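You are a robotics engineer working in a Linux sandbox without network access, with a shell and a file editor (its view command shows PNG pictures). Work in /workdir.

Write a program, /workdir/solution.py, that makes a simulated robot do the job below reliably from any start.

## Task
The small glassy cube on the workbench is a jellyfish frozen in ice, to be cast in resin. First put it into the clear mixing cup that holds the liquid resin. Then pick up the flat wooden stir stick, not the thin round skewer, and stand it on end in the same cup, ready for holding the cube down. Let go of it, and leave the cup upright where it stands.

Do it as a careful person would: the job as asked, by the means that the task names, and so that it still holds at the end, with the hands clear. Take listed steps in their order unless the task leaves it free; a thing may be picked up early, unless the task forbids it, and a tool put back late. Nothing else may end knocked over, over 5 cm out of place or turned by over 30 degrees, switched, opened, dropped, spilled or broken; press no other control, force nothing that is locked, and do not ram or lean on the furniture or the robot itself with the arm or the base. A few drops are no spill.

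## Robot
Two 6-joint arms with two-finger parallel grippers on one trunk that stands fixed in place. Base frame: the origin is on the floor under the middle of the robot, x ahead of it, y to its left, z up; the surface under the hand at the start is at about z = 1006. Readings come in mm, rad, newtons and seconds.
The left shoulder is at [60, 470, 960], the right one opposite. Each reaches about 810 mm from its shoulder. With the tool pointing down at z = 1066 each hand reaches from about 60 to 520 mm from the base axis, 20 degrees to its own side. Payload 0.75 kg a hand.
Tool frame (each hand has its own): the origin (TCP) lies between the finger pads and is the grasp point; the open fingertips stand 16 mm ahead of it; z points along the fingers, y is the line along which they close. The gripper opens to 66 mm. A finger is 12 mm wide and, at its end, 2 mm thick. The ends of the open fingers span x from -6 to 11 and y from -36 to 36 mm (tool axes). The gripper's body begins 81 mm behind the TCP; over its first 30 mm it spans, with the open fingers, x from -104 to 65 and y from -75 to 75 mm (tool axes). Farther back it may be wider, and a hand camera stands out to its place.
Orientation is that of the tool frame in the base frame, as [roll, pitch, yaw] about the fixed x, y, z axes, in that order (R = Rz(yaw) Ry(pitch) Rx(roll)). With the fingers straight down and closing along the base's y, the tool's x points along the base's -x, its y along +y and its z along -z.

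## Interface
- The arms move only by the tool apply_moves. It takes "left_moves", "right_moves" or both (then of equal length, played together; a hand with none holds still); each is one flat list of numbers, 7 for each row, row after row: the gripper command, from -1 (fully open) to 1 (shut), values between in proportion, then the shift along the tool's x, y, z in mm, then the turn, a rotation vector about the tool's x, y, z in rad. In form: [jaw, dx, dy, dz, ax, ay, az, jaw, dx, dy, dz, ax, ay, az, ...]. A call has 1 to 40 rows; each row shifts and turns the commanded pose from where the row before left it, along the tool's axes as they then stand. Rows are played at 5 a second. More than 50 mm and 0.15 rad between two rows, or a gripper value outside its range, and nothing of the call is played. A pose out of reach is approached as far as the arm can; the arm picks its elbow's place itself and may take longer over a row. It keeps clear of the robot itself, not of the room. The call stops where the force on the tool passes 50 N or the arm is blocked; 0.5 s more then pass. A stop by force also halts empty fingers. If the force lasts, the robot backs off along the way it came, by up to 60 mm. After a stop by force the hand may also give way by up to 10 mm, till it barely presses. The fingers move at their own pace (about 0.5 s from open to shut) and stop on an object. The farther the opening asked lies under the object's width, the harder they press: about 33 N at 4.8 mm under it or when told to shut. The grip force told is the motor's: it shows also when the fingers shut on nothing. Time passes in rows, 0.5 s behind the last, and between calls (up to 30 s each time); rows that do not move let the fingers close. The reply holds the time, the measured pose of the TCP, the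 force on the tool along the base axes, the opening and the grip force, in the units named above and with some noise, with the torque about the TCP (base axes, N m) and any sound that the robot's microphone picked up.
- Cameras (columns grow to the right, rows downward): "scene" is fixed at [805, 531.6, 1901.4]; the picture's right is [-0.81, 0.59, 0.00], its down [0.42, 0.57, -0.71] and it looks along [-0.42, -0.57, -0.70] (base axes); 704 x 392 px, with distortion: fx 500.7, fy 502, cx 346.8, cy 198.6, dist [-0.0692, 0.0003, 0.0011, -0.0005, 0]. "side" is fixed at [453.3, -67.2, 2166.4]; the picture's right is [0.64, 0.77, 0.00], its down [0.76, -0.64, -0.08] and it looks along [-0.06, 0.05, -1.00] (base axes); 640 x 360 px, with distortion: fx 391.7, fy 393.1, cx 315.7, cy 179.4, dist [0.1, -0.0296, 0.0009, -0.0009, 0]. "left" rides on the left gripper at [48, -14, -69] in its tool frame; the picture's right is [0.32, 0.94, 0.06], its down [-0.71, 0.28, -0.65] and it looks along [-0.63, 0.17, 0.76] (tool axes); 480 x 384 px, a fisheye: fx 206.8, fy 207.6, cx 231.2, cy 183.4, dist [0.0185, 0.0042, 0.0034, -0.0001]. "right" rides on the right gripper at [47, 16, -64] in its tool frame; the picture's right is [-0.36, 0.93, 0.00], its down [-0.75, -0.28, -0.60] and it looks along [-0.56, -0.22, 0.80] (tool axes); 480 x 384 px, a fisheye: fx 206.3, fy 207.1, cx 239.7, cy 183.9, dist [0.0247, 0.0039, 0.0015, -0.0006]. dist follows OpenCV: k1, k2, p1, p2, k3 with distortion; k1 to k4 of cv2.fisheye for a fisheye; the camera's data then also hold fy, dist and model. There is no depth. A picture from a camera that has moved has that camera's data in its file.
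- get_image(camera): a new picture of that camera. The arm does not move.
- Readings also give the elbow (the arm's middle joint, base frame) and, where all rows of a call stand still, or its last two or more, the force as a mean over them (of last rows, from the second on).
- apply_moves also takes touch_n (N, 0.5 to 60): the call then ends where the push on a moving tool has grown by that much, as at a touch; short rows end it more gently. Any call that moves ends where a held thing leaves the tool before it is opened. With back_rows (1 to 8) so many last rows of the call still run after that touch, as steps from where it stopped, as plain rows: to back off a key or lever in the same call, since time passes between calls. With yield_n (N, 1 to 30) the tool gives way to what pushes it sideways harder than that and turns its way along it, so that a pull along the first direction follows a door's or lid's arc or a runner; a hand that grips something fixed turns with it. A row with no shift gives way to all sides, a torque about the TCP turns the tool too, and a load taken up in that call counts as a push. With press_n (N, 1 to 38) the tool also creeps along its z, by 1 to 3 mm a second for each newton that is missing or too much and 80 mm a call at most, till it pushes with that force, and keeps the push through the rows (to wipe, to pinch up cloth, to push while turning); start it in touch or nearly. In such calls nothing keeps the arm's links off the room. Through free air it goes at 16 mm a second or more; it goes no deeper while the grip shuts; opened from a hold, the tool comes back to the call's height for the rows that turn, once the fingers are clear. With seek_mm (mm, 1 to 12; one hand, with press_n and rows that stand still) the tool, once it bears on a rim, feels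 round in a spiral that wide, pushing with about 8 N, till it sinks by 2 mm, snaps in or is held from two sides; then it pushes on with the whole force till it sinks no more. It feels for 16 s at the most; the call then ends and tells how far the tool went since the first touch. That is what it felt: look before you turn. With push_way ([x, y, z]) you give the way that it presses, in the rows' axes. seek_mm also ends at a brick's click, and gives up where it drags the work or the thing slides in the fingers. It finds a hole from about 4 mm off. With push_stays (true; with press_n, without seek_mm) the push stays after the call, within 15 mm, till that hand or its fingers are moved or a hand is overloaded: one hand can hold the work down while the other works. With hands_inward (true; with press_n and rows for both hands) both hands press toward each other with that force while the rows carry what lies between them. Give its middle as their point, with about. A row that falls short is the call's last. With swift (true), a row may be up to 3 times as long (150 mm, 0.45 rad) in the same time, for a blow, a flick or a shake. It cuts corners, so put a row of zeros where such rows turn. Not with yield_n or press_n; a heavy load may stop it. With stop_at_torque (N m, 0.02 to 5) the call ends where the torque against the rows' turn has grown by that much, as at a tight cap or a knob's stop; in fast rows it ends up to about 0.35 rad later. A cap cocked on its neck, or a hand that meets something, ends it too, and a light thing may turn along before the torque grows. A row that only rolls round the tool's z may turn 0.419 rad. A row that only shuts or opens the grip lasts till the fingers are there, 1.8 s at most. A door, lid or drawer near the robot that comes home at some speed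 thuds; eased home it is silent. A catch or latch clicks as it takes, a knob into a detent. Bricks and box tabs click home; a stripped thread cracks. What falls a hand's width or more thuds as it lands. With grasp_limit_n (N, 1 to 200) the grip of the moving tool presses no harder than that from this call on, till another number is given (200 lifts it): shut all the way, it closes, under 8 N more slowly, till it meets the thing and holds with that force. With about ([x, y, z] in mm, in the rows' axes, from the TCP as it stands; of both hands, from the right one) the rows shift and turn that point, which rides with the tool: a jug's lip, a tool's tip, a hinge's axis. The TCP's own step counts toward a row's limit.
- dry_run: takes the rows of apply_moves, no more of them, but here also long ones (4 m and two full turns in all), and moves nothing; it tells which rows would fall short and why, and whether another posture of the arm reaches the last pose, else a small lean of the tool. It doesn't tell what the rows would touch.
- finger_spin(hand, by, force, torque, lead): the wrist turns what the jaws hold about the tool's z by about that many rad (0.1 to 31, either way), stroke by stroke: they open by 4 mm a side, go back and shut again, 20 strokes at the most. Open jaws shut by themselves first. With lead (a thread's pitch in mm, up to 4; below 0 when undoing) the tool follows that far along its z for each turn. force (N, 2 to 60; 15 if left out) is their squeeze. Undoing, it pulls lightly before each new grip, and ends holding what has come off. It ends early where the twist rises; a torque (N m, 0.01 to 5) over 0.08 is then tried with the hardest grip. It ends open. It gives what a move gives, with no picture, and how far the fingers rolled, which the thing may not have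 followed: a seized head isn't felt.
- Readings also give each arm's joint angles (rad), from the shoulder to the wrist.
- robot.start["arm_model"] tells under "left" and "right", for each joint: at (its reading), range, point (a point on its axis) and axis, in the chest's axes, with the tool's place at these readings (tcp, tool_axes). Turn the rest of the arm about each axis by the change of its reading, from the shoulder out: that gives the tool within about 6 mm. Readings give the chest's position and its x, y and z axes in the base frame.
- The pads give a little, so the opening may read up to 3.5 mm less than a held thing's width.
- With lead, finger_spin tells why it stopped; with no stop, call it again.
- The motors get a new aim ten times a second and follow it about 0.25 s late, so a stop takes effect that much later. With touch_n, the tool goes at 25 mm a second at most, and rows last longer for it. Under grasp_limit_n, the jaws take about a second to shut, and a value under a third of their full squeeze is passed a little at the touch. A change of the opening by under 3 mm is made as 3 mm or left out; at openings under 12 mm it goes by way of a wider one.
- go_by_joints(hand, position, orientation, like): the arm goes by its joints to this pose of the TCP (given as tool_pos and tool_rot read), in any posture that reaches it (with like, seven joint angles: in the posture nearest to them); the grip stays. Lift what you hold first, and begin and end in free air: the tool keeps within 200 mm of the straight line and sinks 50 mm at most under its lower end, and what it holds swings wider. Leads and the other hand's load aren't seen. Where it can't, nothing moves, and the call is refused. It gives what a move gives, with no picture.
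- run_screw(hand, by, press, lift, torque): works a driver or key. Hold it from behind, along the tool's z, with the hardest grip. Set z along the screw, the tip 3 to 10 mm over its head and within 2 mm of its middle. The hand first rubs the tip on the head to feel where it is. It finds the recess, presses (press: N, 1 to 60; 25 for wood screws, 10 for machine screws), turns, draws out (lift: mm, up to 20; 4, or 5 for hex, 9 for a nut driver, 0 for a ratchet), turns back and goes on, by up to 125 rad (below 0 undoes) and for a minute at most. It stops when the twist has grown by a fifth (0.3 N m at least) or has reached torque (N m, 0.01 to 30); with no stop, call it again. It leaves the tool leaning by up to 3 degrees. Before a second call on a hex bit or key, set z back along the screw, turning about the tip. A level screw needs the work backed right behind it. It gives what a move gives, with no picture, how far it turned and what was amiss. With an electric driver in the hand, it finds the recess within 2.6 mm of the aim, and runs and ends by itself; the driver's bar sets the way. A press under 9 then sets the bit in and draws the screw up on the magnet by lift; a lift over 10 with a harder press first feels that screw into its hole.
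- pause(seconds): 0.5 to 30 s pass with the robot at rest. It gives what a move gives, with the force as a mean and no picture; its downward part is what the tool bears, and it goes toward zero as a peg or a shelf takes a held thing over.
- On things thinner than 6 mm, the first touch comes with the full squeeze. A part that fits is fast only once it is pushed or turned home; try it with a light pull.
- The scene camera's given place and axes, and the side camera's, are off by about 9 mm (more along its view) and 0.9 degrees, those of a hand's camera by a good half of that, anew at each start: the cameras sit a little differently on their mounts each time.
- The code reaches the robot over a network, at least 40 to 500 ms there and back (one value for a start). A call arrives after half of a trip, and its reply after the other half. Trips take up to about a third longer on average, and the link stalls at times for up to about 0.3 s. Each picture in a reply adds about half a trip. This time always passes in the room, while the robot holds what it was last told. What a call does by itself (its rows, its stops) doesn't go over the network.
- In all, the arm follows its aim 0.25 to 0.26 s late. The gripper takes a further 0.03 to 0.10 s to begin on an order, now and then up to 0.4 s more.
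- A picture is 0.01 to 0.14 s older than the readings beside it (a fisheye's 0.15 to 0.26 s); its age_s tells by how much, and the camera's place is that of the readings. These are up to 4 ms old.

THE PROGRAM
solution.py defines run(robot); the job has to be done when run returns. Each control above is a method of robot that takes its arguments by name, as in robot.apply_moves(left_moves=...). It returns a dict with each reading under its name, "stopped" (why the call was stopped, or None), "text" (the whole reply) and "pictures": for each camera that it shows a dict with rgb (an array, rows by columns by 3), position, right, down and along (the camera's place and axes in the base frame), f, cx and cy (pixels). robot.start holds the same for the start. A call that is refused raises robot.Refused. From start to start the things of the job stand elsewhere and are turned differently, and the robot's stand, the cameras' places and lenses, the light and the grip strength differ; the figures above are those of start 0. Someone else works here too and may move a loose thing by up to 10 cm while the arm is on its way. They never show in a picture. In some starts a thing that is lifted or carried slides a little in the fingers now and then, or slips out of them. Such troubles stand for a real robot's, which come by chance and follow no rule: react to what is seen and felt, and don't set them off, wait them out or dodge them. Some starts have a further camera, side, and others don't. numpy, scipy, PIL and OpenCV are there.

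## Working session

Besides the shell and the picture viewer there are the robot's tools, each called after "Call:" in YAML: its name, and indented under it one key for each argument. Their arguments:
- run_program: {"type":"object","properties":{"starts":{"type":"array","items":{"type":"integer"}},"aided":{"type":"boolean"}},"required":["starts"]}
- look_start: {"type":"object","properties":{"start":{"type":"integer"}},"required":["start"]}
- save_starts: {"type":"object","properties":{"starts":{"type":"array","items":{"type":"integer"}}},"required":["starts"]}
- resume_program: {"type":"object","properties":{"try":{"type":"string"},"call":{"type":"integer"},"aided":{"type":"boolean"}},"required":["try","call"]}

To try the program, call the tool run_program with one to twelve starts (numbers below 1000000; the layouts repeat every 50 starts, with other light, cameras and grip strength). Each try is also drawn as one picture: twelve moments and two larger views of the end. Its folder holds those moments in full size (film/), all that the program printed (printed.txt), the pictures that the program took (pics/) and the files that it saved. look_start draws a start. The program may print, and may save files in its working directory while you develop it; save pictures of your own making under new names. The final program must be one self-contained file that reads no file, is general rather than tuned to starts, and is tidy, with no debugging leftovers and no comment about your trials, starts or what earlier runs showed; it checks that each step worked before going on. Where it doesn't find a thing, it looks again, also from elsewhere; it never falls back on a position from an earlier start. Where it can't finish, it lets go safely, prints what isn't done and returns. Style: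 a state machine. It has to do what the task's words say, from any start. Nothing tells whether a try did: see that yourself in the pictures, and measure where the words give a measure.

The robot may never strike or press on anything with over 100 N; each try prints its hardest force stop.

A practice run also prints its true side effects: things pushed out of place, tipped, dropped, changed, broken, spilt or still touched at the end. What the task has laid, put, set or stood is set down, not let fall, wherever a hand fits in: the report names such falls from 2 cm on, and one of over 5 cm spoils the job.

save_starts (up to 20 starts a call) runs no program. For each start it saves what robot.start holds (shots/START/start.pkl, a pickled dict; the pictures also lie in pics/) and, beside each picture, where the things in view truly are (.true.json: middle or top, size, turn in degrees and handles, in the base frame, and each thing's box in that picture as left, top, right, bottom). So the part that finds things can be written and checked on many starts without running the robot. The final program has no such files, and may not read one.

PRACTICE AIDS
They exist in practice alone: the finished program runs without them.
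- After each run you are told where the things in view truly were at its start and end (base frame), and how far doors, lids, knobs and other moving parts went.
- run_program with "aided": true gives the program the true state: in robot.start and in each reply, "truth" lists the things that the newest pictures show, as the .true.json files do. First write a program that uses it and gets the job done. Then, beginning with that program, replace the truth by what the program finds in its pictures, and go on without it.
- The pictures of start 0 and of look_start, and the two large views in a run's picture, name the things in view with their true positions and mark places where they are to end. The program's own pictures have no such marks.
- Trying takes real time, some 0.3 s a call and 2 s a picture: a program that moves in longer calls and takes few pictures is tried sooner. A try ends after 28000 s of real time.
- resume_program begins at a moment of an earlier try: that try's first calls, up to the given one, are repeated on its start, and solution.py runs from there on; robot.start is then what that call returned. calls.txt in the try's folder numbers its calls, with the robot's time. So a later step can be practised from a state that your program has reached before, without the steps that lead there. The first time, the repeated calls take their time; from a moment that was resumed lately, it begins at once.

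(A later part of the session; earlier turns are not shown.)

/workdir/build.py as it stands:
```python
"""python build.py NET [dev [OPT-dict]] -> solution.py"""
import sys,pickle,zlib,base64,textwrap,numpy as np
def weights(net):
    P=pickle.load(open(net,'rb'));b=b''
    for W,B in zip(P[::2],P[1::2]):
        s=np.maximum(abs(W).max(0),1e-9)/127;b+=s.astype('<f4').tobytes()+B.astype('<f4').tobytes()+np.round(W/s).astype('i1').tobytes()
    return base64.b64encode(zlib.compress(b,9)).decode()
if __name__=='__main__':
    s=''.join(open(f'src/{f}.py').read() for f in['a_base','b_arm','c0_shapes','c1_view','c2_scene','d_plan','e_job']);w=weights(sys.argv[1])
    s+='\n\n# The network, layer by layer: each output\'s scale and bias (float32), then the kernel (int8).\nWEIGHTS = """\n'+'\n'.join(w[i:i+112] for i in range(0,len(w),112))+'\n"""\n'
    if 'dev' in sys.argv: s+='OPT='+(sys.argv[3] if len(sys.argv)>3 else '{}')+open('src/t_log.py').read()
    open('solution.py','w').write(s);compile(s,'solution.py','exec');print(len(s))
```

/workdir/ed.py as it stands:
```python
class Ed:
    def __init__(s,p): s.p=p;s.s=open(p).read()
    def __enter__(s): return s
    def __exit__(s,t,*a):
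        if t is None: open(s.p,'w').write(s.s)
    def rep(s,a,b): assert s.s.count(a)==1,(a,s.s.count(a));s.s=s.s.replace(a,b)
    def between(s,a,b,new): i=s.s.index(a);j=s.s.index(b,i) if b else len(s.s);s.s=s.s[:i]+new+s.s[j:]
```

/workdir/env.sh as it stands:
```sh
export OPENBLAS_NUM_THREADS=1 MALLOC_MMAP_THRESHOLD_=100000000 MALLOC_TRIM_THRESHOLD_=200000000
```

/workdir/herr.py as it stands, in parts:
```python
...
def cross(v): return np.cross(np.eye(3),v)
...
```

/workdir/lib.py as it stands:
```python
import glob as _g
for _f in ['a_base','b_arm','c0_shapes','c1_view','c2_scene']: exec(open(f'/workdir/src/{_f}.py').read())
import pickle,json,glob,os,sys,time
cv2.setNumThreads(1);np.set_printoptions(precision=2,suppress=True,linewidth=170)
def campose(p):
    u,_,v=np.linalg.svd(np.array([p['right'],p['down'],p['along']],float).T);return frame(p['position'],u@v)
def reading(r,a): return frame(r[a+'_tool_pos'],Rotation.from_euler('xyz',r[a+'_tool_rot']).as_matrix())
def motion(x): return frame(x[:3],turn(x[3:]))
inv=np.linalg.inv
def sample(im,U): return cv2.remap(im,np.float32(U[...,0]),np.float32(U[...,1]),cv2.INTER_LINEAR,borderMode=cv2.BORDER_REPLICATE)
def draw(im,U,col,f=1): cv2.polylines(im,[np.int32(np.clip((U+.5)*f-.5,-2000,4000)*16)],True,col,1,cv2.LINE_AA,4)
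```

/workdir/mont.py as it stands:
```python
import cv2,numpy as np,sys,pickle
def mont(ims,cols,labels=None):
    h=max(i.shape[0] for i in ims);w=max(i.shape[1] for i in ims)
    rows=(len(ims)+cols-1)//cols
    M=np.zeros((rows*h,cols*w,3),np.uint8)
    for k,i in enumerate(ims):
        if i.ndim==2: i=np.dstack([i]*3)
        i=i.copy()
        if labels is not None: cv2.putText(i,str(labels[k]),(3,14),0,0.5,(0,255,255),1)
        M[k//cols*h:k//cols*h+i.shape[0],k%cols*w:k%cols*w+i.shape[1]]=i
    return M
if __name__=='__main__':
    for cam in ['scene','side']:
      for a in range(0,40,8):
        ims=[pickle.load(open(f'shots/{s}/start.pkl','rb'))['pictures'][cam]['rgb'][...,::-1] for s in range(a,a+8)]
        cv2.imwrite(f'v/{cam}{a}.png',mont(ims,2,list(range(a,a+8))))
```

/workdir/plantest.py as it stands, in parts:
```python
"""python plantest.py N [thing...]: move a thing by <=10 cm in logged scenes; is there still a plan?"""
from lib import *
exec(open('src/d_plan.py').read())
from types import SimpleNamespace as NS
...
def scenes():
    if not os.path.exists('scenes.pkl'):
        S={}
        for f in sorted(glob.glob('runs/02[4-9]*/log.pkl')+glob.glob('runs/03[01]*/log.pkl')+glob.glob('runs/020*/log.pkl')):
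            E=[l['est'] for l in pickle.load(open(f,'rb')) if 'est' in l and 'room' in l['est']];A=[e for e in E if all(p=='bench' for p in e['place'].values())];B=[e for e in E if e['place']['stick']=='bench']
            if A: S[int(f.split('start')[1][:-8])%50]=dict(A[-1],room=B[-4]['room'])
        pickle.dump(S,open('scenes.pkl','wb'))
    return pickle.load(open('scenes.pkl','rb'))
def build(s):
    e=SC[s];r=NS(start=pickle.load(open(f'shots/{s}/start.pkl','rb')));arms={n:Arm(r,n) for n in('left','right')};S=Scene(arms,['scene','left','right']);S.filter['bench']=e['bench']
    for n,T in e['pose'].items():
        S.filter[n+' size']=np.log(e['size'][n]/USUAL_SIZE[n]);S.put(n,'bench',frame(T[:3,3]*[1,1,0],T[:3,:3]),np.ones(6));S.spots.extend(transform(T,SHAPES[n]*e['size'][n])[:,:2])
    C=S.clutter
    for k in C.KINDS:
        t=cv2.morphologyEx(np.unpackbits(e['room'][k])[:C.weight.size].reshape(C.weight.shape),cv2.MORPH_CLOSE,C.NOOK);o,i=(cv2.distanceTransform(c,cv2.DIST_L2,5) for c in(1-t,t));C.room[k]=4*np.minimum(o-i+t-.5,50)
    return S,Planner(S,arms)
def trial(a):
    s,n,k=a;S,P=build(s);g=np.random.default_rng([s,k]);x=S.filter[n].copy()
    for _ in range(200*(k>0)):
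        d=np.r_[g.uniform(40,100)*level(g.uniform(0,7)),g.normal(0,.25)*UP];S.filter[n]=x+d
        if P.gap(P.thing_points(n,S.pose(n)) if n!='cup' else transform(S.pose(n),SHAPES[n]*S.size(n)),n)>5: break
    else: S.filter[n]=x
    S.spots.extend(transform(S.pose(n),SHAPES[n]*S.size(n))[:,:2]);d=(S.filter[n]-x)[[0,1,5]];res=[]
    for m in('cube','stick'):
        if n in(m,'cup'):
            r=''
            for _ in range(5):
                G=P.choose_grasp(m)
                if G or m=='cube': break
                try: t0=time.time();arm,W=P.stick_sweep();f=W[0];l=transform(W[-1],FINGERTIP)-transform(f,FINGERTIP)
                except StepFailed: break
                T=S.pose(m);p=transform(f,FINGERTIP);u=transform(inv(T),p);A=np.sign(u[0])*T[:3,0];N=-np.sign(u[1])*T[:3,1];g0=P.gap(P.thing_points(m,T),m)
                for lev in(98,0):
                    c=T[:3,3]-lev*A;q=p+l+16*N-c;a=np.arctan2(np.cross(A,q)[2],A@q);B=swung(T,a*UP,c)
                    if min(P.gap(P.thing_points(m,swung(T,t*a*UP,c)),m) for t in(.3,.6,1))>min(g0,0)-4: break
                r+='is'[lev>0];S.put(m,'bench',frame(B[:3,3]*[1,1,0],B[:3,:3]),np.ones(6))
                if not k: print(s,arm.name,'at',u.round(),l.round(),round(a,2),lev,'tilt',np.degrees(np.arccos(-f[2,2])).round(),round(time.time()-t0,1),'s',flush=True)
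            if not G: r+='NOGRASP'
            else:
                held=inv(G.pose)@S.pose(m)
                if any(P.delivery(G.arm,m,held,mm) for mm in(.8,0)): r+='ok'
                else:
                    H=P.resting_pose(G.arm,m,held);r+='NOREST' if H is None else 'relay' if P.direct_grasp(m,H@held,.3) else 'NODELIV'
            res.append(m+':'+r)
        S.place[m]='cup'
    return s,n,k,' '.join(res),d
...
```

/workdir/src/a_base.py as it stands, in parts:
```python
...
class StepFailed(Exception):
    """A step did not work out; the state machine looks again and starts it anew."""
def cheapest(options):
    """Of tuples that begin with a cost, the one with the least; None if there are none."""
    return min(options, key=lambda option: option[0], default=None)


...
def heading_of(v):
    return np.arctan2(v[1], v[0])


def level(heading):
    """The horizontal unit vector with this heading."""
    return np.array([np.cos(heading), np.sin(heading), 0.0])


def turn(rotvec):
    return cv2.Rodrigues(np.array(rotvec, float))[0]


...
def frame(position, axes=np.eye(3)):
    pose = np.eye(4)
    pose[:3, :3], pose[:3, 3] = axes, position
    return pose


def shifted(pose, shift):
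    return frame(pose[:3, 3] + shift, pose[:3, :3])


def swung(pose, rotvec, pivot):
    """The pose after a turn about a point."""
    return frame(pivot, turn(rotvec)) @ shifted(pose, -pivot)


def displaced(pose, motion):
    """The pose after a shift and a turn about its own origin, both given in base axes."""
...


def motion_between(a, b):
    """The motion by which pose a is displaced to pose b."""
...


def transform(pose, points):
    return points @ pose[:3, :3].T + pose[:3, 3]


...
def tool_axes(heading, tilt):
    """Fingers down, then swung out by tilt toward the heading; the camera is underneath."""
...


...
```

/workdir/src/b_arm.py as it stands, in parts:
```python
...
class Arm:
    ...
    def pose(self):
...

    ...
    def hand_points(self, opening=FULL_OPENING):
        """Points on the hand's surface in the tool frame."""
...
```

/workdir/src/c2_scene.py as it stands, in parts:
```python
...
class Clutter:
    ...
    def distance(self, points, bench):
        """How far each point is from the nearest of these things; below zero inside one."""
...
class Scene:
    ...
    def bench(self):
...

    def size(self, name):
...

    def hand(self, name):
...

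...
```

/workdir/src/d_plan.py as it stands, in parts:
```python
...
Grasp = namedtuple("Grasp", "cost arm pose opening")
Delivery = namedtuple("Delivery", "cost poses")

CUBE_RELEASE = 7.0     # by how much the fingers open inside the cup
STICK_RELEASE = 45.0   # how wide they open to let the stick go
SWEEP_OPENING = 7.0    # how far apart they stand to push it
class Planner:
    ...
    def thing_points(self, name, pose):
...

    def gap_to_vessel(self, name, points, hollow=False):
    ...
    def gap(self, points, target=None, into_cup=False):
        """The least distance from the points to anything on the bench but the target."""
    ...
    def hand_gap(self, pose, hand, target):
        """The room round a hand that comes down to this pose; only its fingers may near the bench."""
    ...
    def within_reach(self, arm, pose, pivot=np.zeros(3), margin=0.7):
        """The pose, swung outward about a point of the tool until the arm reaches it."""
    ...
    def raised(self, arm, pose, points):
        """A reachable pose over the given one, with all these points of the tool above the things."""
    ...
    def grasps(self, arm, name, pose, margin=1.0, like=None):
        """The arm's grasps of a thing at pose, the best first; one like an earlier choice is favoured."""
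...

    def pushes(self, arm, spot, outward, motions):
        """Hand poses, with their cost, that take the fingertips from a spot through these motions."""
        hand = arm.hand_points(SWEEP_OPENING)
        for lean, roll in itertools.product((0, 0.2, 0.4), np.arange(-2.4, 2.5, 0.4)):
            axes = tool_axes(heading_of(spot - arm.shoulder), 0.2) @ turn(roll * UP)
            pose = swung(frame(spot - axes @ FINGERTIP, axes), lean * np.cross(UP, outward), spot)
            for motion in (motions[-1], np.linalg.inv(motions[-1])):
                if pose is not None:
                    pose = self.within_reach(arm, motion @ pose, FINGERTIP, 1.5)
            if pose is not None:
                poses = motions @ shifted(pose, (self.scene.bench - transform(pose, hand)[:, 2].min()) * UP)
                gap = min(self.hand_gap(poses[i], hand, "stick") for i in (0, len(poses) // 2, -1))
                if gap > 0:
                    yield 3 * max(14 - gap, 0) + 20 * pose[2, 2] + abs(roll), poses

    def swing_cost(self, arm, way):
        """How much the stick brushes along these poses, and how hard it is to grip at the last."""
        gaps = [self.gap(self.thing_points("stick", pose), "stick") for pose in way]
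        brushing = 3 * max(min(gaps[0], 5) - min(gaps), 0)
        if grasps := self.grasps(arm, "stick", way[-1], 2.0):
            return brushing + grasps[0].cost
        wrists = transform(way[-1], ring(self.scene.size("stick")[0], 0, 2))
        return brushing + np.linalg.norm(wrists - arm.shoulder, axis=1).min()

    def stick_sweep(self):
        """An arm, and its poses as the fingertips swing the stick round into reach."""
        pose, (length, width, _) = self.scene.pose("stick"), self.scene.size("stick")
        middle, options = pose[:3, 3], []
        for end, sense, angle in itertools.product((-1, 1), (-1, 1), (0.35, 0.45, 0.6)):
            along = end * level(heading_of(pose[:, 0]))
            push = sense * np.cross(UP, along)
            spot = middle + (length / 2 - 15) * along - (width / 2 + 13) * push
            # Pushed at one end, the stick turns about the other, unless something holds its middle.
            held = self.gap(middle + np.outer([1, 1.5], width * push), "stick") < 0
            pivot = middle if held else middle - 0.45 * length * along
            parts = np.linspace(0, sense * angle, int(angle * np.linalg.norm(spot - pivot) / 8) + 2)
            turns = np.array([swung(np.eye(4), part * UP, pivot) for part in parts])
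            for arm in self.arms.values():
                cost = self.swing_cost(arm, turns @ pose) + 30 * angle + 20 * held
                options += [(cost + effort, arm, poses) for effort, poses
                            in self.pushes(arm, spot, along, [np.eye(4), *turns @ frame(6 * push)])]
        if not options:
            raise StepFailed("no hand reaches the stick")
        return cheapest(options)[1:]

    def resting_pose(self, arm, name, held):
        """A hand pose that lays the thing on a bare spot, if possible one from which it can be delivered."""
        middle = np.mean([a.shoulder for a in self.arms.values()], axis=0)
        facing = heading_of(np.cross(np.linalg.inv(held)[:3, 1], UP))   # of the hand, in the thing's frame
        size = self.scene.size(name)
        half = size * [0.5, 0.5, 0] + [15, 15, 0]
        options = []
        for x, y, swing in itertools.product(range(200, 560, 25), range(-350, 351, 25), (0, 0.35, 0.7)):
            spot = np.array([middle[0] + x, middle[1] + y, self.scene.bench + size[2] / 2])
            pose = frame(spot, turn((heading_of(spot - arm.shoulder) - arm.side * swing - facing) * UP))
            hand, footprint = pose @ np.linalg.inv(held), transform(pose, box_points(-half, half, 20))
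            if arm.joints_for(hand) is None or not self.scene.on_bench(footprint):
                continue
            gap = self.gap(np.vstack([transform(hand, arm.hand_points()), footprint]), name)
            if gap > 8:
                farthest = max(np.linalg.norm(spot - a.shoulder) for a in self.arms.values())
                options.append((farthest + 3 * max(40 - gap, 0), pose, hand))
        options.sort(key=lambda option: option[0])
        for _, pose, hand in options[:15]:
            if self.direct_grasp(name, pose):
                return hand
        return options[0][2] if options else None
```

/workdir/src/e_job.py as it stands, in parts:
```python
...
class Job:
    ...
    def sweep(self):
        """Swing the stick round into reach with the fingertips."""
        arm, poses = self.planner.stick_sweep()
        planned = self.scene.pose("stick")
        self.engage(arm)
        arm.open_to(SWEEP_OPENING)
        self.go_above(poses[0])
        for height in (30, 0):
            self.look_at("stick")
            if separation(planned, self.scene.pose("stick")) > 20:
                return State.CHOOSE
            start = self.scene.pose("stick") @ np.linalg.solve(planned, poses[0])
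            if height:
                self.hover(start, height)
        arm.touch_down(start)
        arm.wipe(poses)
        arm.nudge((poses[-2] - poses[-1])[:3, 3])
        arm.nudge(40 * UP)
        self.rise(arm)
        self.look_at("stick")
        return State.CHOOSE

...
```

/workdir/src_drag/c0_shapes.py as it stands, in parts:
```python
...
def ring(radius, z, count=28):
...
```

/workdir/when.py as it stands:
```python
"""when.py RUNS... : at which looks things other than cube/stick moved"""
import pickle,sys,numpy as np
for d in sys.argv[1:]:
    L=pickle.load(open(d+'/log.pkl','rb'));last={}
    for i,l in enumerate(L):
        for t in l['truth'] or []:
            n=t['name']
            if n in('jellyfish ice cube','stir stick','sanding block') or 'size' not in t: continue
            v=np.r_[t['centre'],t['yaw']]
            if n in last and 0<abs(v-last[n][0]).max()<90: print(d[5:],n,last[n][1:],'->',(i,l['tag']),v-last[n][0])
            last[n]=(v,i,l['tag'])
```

View /workdir/v/a.png

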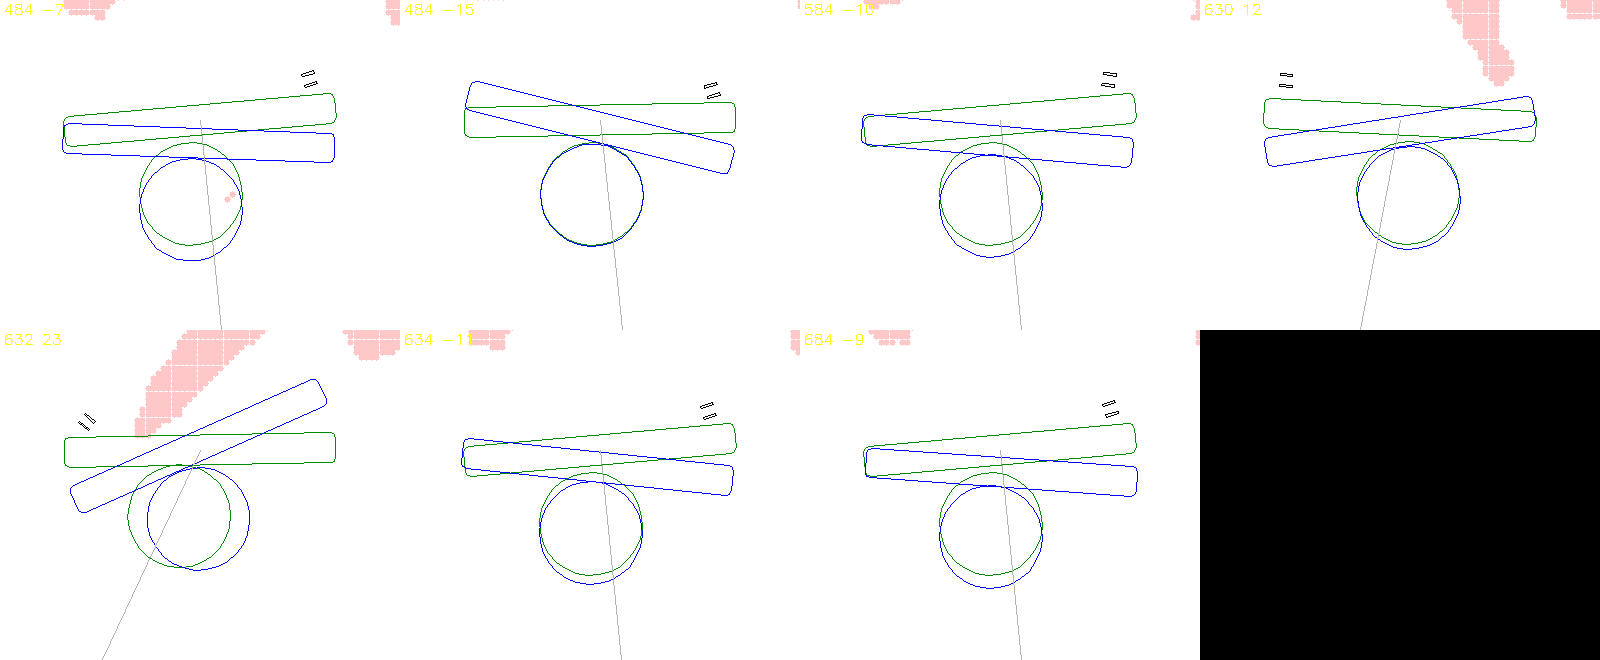

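```bash
cd /workdir && . ./env.sh && sed -n '/^SWEEP/,/touched/p' runs/039_start632/out.txt | head -9 | cut -c1-170; cat > /tmp/o.py <<'EOF'
import plantest as pt
from plantest import *
pt.SC=scenes()
for s in(30,32,34):
    S,P=build(s);S.place['cube']='cup';pose,(length,width,_)=S.pose('stick'),S.size('stick');arm,W=P.stick_sweep();hand=arm.hand_points(7)
    g=lambda T:[round(P.gap_to_vessel(n,np.vstack([transform(T,hand)+h*UP for h in(0,30,60)]))) for n in('tin','cup')]+[round(S.clutter.distance(transform(T,hand),S.bench).min()),round(transform(T,hand)[hand[:,2]<-30,2].min()-S.bench)]
    top=P.raised(arm,W[0],hand);hv=P.within_reach(arm,shifted(W[0],30*UP),FINGERTIP,0)
    print(s,'chosen',g(W[0]),g(W[-1]),'descent',[round(P.gap(transform(displaced(top,t*motion_between(top,hv)),hand),'stick')) for t in np.linspace(0,1,8)],motion_between(hv,top).round(2))
    c=pose[:3,3];u=transform(inv(pose)@W[0],FINGERTIP);along=np.sign(u[0])*pose[:3,0];push=-np.sign(u[1])*pose[:3,1];sense=np.sign(np.cross(along,push)[2]);angle=.45
    for inset,turning in itertools.product((15,26),(1,.5,0)):
        spot=c+(length/2-inset)*along-(width/2+13)*push;end=transform(swung(frame(6*push),sense*angle*UP,c),spot);M=frame(end-spot)@swung(np.eye(4),turning*sense*angle*UP,spot);O=[]
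        for lean,tilt,roll in itertools.product(np.arange(-.3,.61,.1),(.2,.6,.8),np.arange(-2.6,2.7,.2)):
            axes=tool_axes(heading_of(spot-arm.shoulder),tilt)@turn(roll*UP);T=swung(frame(spot-axes@FINGERTIP,axes),lean*np.cross(UP,along),spot)
            for m in(M,inv(M)):
                if T is not None: T=P.within_reach(arm,m@T,FINGERTIP,1.5)
            if T is not None: T=shifted(T,(S.bench-transform(T,hand)[:,2].min())*UP);O.append((round(min(P.hand_gap(T,hand,'stick'),P.hand_gap(M@T,hand,'stick'))),round(lean,1).item(),round(roll,1).item(),round(np.degrees(np.arccos(-T[2,2])))))
        print('  ',inset,turning,sorted(O)[::-1][:5])
EOF
python - < /tmp/o.py
```

```text
SWEEP 78 t 87.1 cpu 12.6
    sweep left tilt 37 at [ 86.6 -24.3   2.2] by [-46.4  -5.6   0.    0.   -0.   25.7]
    look 84 39 cup:+94.[-4.6 -0.1 -6.4] stick:+848[-5.2  1.8 -5.5] tin:+98.[-4.4  1.7 -6.2]
      at [ 670.2  282.2 1033. ] -34 -5
    look 89 42 cup:+80.[-6.4 -1.2 -6.9] stick:+749[-4.6  2.  -6. ] tin:+881[-3.9  2.3 -6.7]
      at [ 672.9  283.8 1008.4] -34 8
      at [ 673.   283.7 1008.3] -34 10
      at [ 673.2  283.7 1008.4] -34 11
      at [ 673.1  283.7 1008.4] -34 0
30 chosen [16, 10, 13, 33] [9, 41, 48, 33] descent [64, 64, 58, 38, 21, 15, 10, 10] [  0.     0.   135.15  -0.01  -0.37   0.16]
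   15 1 [(12, 0.4, 2.6, 27), (10, 0.5, 2.6, 32), (9, 0.5, 2.4, 43), (8, 0.5, 1.2, 43), (8, 0.5, -1.0, 43)]
   15 0.5 [(18, 0.3, 2.6, 22), (17, 0.4, 2.6, 27), (16, 0.3, -1.2, 38), (13, 0.4, 2.4, 40), (13, 0.4, 1.0, 40)]
   15 0 [(18, 0.2, -1.2, 36), (17, 0.4, 2.6, 27), (16, 0.3, -1.2, 38), (16, 0.2, -1.4, 36), (15, 0.2, -1.6, 36)]
   26 1 [(15, 0.5, 2.6, 31), (13, 0.6, 2.6, 36), (13, 0.5, 2.4, 31), (9, 0.6, 1.2, 47), (8, 0.5, 2.2, 31)]
   26 0.5 [(22, 0.4, 2.6, 26), (19, 0.5, 2.6, 31), (13, 0.6, 2.6, 36), (13, 0.5, 2.4, 31), (13, 0.5, 1.0, 44)]
   26 0 [(19, 0.5, 2.6, 31), (18, 0.4, 2.6, 26), (16, 0.3, -1.2, 38), (15, 0.4, 1.2, 41), (13, 0.6, 2.6, 36)]
32 chosen [10, 3, 32, 25] [6, 34, 49, 25] descent [61, 46, 31, 17, 9, 8, 7, 6] [  0.     0.   138.81  -0.11  -0.35   0.15]
   15 1 [(4, 0.4, 1.6, 46), (3, 0.4, 1.8, 46), (3, 0.4, 1.6, 37), (3, 0.3, 2.0, 43), (2, 0.3, 1.4, 35)]
   15 0.5 [(6, 0.3, 1.4, 35), (4, 0.4, 1.6, 46), (4, 0.2, 1.2, 31), (3, 0.4, 1.8, 46), (3, 0.4, 1.6, 37)]
   15 0 [(8, 0.2, 1.2, 31), (6, 0.3, 1.4, 35), (4, 0.4, 1.6, 46), (3, 0.4, 1.8, 46), (3, 0.4, 1.6, 37)]
   26 1 [(3, 0.5, 1.8, 39), (3, 0.4, 2.0, 37), (2, 0.4, 2.0, 46), (2, 0.4, 1.8, 46), (2, 0.4, 1.8, 37)]
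   26 0.5 [(8, 0.4, 1.4, 37), (6, 0.4, 1.8, 37), (6, 0.4, 1.6, 37), (5, 0.4, 2.0, 37), (5, 0.3, 1.2, 35)]
   26 0 [(10, 0.3, 1.2, 35), (8, 0.4, 1.4, 37), (6, 0.4, 2.4, 37), (6, 0.4, 1.8, 37), (6, 0.4, 1.6, 37)]
34 chosen [35, 228, 42, 36] [18, 227, 72, 36] descent [97, 85, 75, 67, 59, 46, 38, 35] [  0.     0.   136.57  -0.02  -0.34  -0.07]
   15 1 [(25, 0.3, 1.4, 24), (24, 0.2, 1.4, 19), (23, 0.5, -1.6, 32), (22, 0.4, 1.6, 28), (22, 0.4, 1.4, 28)]
   15 0.5 [(28, 0.2, 1.6, 19), (26, 0.5, -1.2, 32), (25, 0.4, -1.4, 28), (25, 0.3, 1.8, 24), (25, 0.3, 1.6, 24)]
   15 0 [(27, 0.2, 1.6, 19), (26, 0.5, -1.0, 32), (26, 0.5, -1.2, 32), (26, 0.4, -1.2, 28), (26, 0.4, -1.4, 28)]
   26 1 [(22, 0.4, 1.4, 28), (22, 0.3, 1.4, 23), (19, 0.5, 1.6, 32), (18, 0.6, 1.8, 37), (18, 0.6, -1.6, 37)]
   26 0.5 [(26, 0.3, 1.6, 23), (24, 0.5, -1.4, 32), (23, 0.4, 1.8, 28), (22, 0.5, -1.6, 32), (22, 0.4, 1.6, 28)]
   26 0 [(26, 0.3, 1.6, 23), (25, 0.5, -1.2, 32), (24, 0.5, -1.4, 32), (23, 0.5, 2.0, 32), (23, 0.4, 1.8, 28)]
```

```bash
cd /workdir && . ./env.sh && cat > /tmp/e6.py <<'EOF'
from ed import Ed
with Ed('src/d_plan.py') as e:
    e.rep('''Delivery = namedtuple("Delivery", "cost poses")
''','''Delivery = namedtuple("Delivery", "cost poses")
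Push = namedtuple("Push", "cost arm spot stroke angle outward")   # of the fingertips on an end of the stick
''')
    e.between('    def pushes(self','    def resting_pose','''    def swing_cost(self, arm, way):
        """How much the stick brushes along these poses, and how hard it is to grip at the last."""
        gaps = [self.gap(self.thing_points("stick", pose), "stick") for pose in way]
        brushing = 3 * max(min(gaps[0], 5) - min(gaps), 0)
        if grasps := self.grasps(arm, "stick", way[-1], 2.0):
            return brushing + grasps[0].cost
        wrists = transform(way[-1], ring(self.scene.size("stick")[0], 0, 2))
        return brushing + np.linalg.norm(wrists - arm.shoulder, axis=1).min()

    def pushes(self, arm):
        """Strokes against an edge of the stick that swing it round on the bench."""
        pose, (length, width, _) = self.scene.pose("stick"), self.scene.size("stick")
        middle = pose[:3, 3]
        for end, sense, angle in itertools.product((-1, 1), (-1, 1), (0.35, 0.45, 0.6)):
            along, swing = end * level(heading_of(pose[:, 0])), sense * angle * UP
            across = sense * np.cross(UP, along)
            # Pushed at one end, the stick turns about the other, unless something holds its middle.
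            held = self.gap(middle + np.outer([1, 1.5], width * across), "stick") < 0
            pivot = middle if held else middle - 0.45 * length * along
            cost = self.swing_cost(arm, [swung(pose, part * swing, pivot) for part in np.linspace(0, 1, 7)])
            for inset in (16, 26):
                contact = middle + (length / 2 - inset) * along
                spot = contact - (width / 2 + 12) * across
                stroke = swung(frame(contact), swing, pivot)[:3, 3] - contact + 8 * across
                yield Push(cost + 30 * angle + 20 * held + 0.3 * inset, arm, spot, stroke, sense * angle, along)

    def sweeps(self, push):
        """The hand's poses for a push, with their cost. Where there is room, it turns with the stick."""
        arm, hand = push.arm, push.arm.hand_points(SWEEP_OPENING)
        parts = np.linspace(0, 1, int(np.linalg.norm(push.stroke) / 8) + 2)
        for turning, lean, roll in itertools.product((1, 0.5, 0), np.arange(6) / 10, np.arange(-13, 14) / 5):
            axes = tool_axes(heading_of(push.spot - arm.shoulder), 0.2) @ turn(roll * UP)
            axes = turn(lean * np.cross(UP, push.outward)) @ axes
            motion = np.r_[push.stroke, turning * push.angle * UP]
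            tips = frame(push.spot, axes)
            for step in (motion, -motion):
                pose = self.within_reach(arm, displaced(tips, step) @ frame(-FINGERTIP), FINGERTIP, 1.5)
                if pose is None:
                    break
                tips = pose @ frame(FINGERTIP)
            else:
                tips = shifted(tips, (self.scene.bench - transform(pose, hand)[:, 2].min()) * UP)
                poses = [displaced(tips, part * motion) @ frame(-FINGERTIP) for part in parts]
                gap = min(self.hand_gap(poses[i], hand, "stick") for i in (0, len(poses) // 2, -1))
                if gap > 0:
                    crowding = 2.0 * max(16 - gap, 0) + 6.0 * max(8 - gap, 0)
                    yield push.cost + crowding + 20 * (2 + pose[2, 2] - turning) + abs(roll), arm, poses

    def stick_sweep(self):
        """An arm, and its poses as the fingertips swing the stick round into reach."""
        pushes, options = itertools.chain(*map(self.pushes, self.arms.values())), []
        for push in sorted(pushes, key=lambda push: push.cost):
            if not options or push.cost < cheapest(options)[0]:
                options += self.sweeps(push)
        if not options:
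            raise StepFailed("no hand reaches the stick")
        return cheapest(options)[1:]

''')
with Ed('plantest.py') as e:
    e.rep("round(time.time()-t0,1),'s'","'turn',motion_between(W[0],W[-1])[5].round(2),'gaps',[round(P.hand_gap(w,arm.hand_points(7),m)) for w in W],round(time.time()-t0,1),'s'")
EOF
python - < /tmp/e6.py && awk 'length>110 {print FILENAME":"FNR":"$0}' src/[a-e]*.py; python plantest.py 0
```

```text
src/d_plan.py:338:                yield Push(cost + 30 * angle + 20 * held + 0.3 * inset, arm, spot, stroke, sense * angle, along)
30 right at [ 78. -23.   2.] [-35.  -3.   0.] 0.36 0 tilt 31.0 turn 0.35 gaps [20, 22, 22, 20, 18, 17] 2.9 s
34 right at [-88. -23.   0.] [-38.   2.   0.] -0.36 0 tilt 17.0 turn -0.35 gaps [31, 31, 29, 24, 20, 16] 1.3 s
32 left at [ 77. -23.   3.] [-41.  -8.   0.] 0.46 0 tilt 37.0 turn 0.0 gaps [9, 10, 10, 10, 12, 14, 12] 4.3 s
('cup', 'cube:ok stick:iok') 3 [(30, 0, 0, 0), (32, 0, 0, 0), (34, 0, 0, 0)]
('cup', 'cube:ok stick:ok') 36 
```

```bash
cd /workdir && . ./env.sh && cat > /tmp/e7.py <<'EOF'
from ed import Ed
with Ed('src/d_plan.py') as e:
    e.rep('''            for inset in (16, 26):
                contact''','''            cost += 30 * angle + 20 * held
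            for inset in (16, 26):
                contact''')
    e.rep('Push(cost + 30 * angle + 20 * held + 0.3 * inset,','Push(cost + 0.3 * inset,')
with Ed('src/e_job.py') as e:
    e.rep('for height in (30, 0):','for height in (*self.HOVER_HEIGHTS["stick"], 0):')
EOF
python - < /tmp/e7.py; python build.py nets/r3.pkl dev "dict(noside=.3)"
```

```text
342945
```

Call:
run_program:
  starts: [632,682,732,680,730,734]
  aided: true

```text
start 632: the program ran to its end; ended at 271 s after 257 calls; force stops 0; side effects: none; picture: runs/040_start632/film.png
truly, at the start (base frame, mm): jellyfish ice cube middle [457.0, 578.0, 1031.0], turned 179.0 degrees; mixing cup middle [689.0, 417.0, 1077.0], turned -142.0 degrees; stir stick middle [653.0, 194.0, 1013.0], turned -89.0 degrees; vent valve middle [681.0, -418.0, 1184.0], turned to 0.0 degrees (shut 0.0, open 90.0); pump valve middle [698.0, -501.0, 1184.0], turned to 0.0 degrees (shut 0.0, open 90.0)
truly, at the end (base frame, mm): jellyfish ice cube middle [706.0, 419.0, 1086.0], turned 171.0 degrees; mixing cup middle [692.0, 421.0, 1077.0], turned -141.0 degrees; stir stick middle [661.0, 425.0, 1114.0], turned -13.0 degrees; stick tin middle [579.0, 204.0, 1068.0], turned -142.0 degrees; vent valve middle [681.0, -418.0, 1184.0], turned to 0.0 degrees (shut 0.0, open 90.0)
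truly, parts that move: vent valve turns from 0 (shut) to 90 (open) degrees: 0 at the start, 0 to 0 on the way, 0 at the end; pump valve turns from 0 (shut) to 90 (open) degrees: 0 at the start, 0 to 0 on the way, 0 at the end; kitchen scale tare button slides from 0 (shut) to 2 (open) mm: -0 at the start, -0 to -0 on the way, -0 at the end
Done: put the cube into the cup
Done: stand the stir stick in the cup

start 682: the program ran to its end; ended at 839 s after 721 calls; force stops 0; side effects: stick pot was pushed out of place; picture: runs/040_start682/film.png
truly, at the start (base frame, mm): jellyfish ice cube middle [457.0, 578.0, 1031.0], turned 179.0 degrees; mixing cup middle [689.0, 417.0, 1077.0], turned -142.0 degrees; stir stick middle [653.0, 194.0, 1013.0], turned -89.0 degrees; vent valve middle [681.0, -418.0, 1184.0], turned to 0.0 degrees (shut 0.0, open 90.0); pump valve middle [698.0, -501.0, 1184.0], turned to 0.0 degrees (shut 0.0, open 90.0)
truly, at the end (base frame, mm): jellyfish ice cube middle [700.0, 408.0, 1086.0], turned 56.0 degrees; mixing cup middle [689.0, 417.0, 1077.0], turned -142.0 degrees; stir stick middle [658.0, 422.0, 1115.0], turned 32.0 degrees; stick tin middle [546.0, 200.0, 1068.0], turned -144.0 degrees; vent valve middle [681.0, -418.0, 1184.0], turned to 0.0 degrees (shut 0.0, open 90.0)
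truly, parts that move: vent valve turns from 0 (shut) to 90 (open) degrees: 0 at the start, 0 to 0 on the way, 0 at the end; pump valve turns from 0 (shut) to 90 (open) degrees: 0 at the start, 0 to 0 on the way, 0 at the end; kitchen scale tare button slides from 0 (shut) to 2 (open) mm: -0 at the start, -0 to -0 on the way, -0 at the end
Done: put the cube into the cup
Done: stand the stir stick in the cup

start 732: the program ran to its end; ended at 316 s after 243 calls; force stops 0; side effects: none; picture: runs/040_start732/film.png
truly, at the start (base frame, mm): jellyfish ice cube middle [457.0, 578.0, 1031.0], turned 179.0 degrees; mixing cup middle [689.0, 417.0, 1077.0], turned -142.0 degrees; stir stick middle [653.0, 194.0, 1013.0], turned -89.0 degrees; vent valve middle [681.0, -418.0, 1184.0], turned to 0.0 degrees (shut 0.0, open 90.0); pump valve middle [698.0, -501.0, 1184.0], turned to 0.0 degrees (shut 0.0, open 90.0)
truly, at the end (base frame, mm): jellyfish ice cube middle [703.0, 417.0, 1086.0], turned 180.0 degrees; mixing cup middle [689.0, 417.0, 1077.0], turned -142.0 degrees; stir stick middle [657.0, 415.0, 1114.0], turned 1.0 degrees; stick tin middle [578.0, 206.0, 1068.0], turned -140.0 degrees; vent valve middle [681.0, -418.0, 1184.0], turned to 0.0 degrees (shut 0.0, open 90.0)
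truly, parts that move: vent valve turns from 0 (shut) to 90 (open) degrees: 0 at the start, 0 to 0 on the way, 0 at the end; pump valve turns from 0 (shut) to 90 (open) degrees: 0 at the start, 0 to 0 on the way, 0 at the end; kitchen scale tare button slides from 0 (shut) to 2 (open) mm: -0 at the start, -0 to -0 on the way, -0 at the end
Done: put the cube into the cup
Done: stand the stir stick in the cup

start 680: the program ran to its end; ended at 326 s after 234 calls; force stops 0; side effects: none; picture: runs/040_start680/film.png
truly, at the start (base frame, mm): jellyfish ice cube middle [558.0, -275.0, 1042.0], turned 96.0 degrees; mixing cup middle [687.0, -372.0, 1088.0], turned -86.0 degrees; stir stick middle [600.0, -572.0, 1024.0], turned -93.0 degrees; stick tin middle [544.0, -578.0, 1080.0], turned -55.0 degrees; measuring beaker middle [642.0, 402.0, 1060.0], turned -87.0 degrees; blue dye bottle cap middle [671.0, -277.0, 1135.0], turned -50.0 degrees; blue dye bottle middle [671.0, -277.0, 1081.0], turned -50.0 degrees
truly, at the end (base frame, mm): jellyfish ice cube middle [702.0, -371.0, 1098.0], turned 95.0 degrees; mixing cup middle [687.0, -372.0, 1088.0], turned -86.0 degrees; stir stick middle [656.0, -374.0, 1125.0], turned 8.0 degrees; stick tin middle [529.0, -580.0, 1080.0], turned -55.0 degrees; blue dye bottle cap middle [671.0, -277.0, 1135.0], turned -50.0 degrees; measuring beaker middle [642.0, 402.0, 1060.0], turned -87.0 degrees
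truly, parts that move: kitchen scale tare button slides from 0 (shut) to 2 (open) mm: -0 at the start, -0 to -0 on the way, -0 at the end
Done: put the cube into the cup
Done: stand the stir stick in the cup

start 730: the program ran to its end; ended at 254 s after 227 calls; force stops 0; side effects: none; picture: runs/040_start730/film.png
truly, at the start (base frame, mm): jellyfish ice cube middle [558.0, -275.0, 1042.0], turned 96.0 degrees; mixing cup middle [687.0, -372.0, 1088.0], turned -86.0 degrees; stir stick middle [600.0, -572.0, 1024.0], turned -93.0 degrees; stick tin middle [544.0, -578.0, 1080.0], turned -55.0 degrees; measuring beaker middle [642.0, 402.0, 1060.0], turned -87.0 degrees; blue dye bottle cap middle [671.0, -277.0, 1135.0], turned -50.0 degrees; blue dye bottle middle [671.0, -277.0, 1081.0], turned -50.0 degrees
truly, at the end (base frame, mm): jellyfish ice cube middle [701.0, -369.0, 1097.0], turned 10.0 degrees; mixing cup middle [687.0, -372.0, 1088.0], turned -86.0 degrees; stir stick middle [657.0, -379.0, 1125.0], turned 4.0 degrees; stick tin middle [530.0, -580.0, 1080.0], turned -55.0 degrees; blue dye bottle cap middle [671.0, -277.0, 1135.0], turned -50.0 degrees; measuring beaker middle [642.0, 402.0, 1060.0], turned -87.0 degrees
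truly, parts that move: kitchen scale tare button slides from 0 (shut) to 2 (open) mm: -0 at the start, -0 to -0 on the way, -0 at the end
Done: put the cube into the cup
Done: stand the stir stick in the cup

start 734: the program ran to its end; ended at 271 s after 221 calls; force stops 0; side effects: none; picture: runs/040_start734/film.png
truly, at the start (base frame, mm): jellyfish ice cube middle [455.0, -66.0, 1006.0], turned 44.0 degrees; mixing cup middle [645.0, -174.0, 1052.0], turned 21.0 degrees; stir stick middle [629.0, -413.0, 988.0], turned -85.0 degrees; stick tin middle [572.0, -406.0, 1044.0], turned -81.0 degrees; measuring beaker middle [586.0, 548.0, 1023.0], turned -42.0 degrees; ice cube mould middle [635.0, 437.0, 1014.0], turned -27.0 degrees
truly, at the end (base frame, mm): jellyfish ice cube middle [657.0, -169.0, 1062.0], turned 29.0 degrees; mixing cup middle [645.0, -174.0, 1052.0], turned 21.0 degrees; stir stick middle [617.0, -188.0, 1089.0], turned -147.0 degrees; stick tin middle [561.0, -405.0, 1044.0], turned -81.0 degrees
truly, parts that move: kitchen scale tare button slides from 0 (shut) to 2 (open) mm: -0 at the start, -0 to -0 on the way, -0 at the end; curing box drawer slides from 0 (shut) to 131 (open) mm: 0 at the start, 0 to 0 on the way, 0 at the end
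Done: put the cube into the cup
Done: stand the stir stick in the cup
```

```bash
cd /workdir && . ./env.sh; python when.py runs/040* | cut -c10-; python vsweep.py runs/040*; sed -n '/^SWEEP/,/^CHOOSE/p' runs/040_start682/out.txt | head -34 | cut -c1-170
```

```text
632 mixing cup (55, 'sweep') -> (56, 'sweep') [3. 4. 0. 1.]
632 stick tin (59, 'sweep') -> (60, 'sweep') [-20.  -5.   0.  -1.]
632 bamboo skewer (59, 'sweep') -> (60, 'sweep') [1. 0. 0. 0.]
632 stick tin (79, 'grip') -> (80, 'lift') [-3. -1.  0.  0.]
680 stick tin (59, 'sweep') -> (60, 'sweep') [-13.  -2.   0.   0.]
680 stick tin (79, 'grip') -> (80, 'lift') [-2.  0.  0.  0.]
682 stick tin (59, 'sweep') -> (60, 'sweep') [-30.  -2.   0.  -1.]
682 stick tin (83, 'sweep') -> (84, 'sweep') [-18.  -4.   0.   0.]
682 stick tin (103, 'grip') -> (104, 'lift') [-8. -4.  0. -2.]
730 stick tin (45, 'sweep') -> (46, 'sweep') [-11.  -2.   0.   0.]
730 stick tin (60, 'grip') -> (61, 'lift') [-3.  0.  0.  0.]
732 stick tin (59, 'sweep') -> (60, 'sweep') [-21.  -3.   0.   1.]
732 bamboo skewer (59, 'sweep') -> (60, 'sweep') [1. 0. 0. 0.]
732 stick tin (79, 'grip') -> (80, 'lift') [-3. -1.  0.  0.]
734 stick tin (59, 'sweep') -> (60, 'sweep') [-11.   1.   0.   0.]
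SWEEP 89 t 100.9 cpu 15.0
    sweep left tilt 39 at [ 77.7 -23.3   2.9] by [-41.6  -8.5   0.    0.    0.    0. ]
    look 97 51 cup:+994.[-4.3 -0.7 -2.5] stick:+7747[-3.   0.4 -1.6] tin:+9.89[-3.3  0.5 -2.2]
      at [ 671.7  271.6 1083.6] 7 2
    look 103 55 cup:+991.[-4.3 -0.1 -2.9] stick:+7648[-2.9 -0.2 -2. ] tin:+9889[-2.9  1.  -2.4]
      at [ 671.4  271.8 1033. ] 3 -6
      at [ 673.3  271.4 1033.2] 4 4
      at [ 672.9  271.5 1035.9] 4 0
    look 111 59 cup:+991.[-4.3  0.2 -3.5] stick:+7549[-2.9 -0.2 -2.7] tin:+9989[-3.1  0.9 -3. ]
      at [ 673.   272.3 1019.8] 4 3
      at [ 672.2  272.5 1017.5] 4 2
      at [ 672.1  272.7 1014.4] 4 2
      at [ 671.9  272.3 1014. ] 5 3
      at [ 672.   272.4 1013.9] 5 5
      at [ 671.8  272.5 1013.9] 5 4
      at [ 672.   272.4 1013.9] 5 6
      at [ 672.   272.5 1014. ] 5 7
      at [ 671.8  272.7 1013.7] 5 8
      at [ 671.8  272.7 1013.6] 5 8
      at [ 671.7  272.7 1013.7] 5 9
      at [ 671.8  272.8 1013.6] 5 10
      at [ 671.7  272.8 1013.8] 5 11
      at [ 671.7  272.8 1013.7] 6 11
      at [ 671.7  272.8 1013.7] 6 8
      at [ 671.3  272.8 1013.8] 6 1
    touched [-1.3  1.1  0.2] 0.7
      at [ 671.3  272.8 1013.8] 6 8
      at [ 669.1  273.  1013.6] 6 10
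      at [ 662.4  273.4 1013.7] 6 10
      at [ 656.3  273.3 1013.8] 7 8
      at [ 650.1  273.3 1014. ] 7 9
      at [ 644.2  272.6 1013.8] 7 9
      at [ 635.8  271.8 1013.7] 7 8
      at [ 634.6  270.4 1014.2] 6 -1
```

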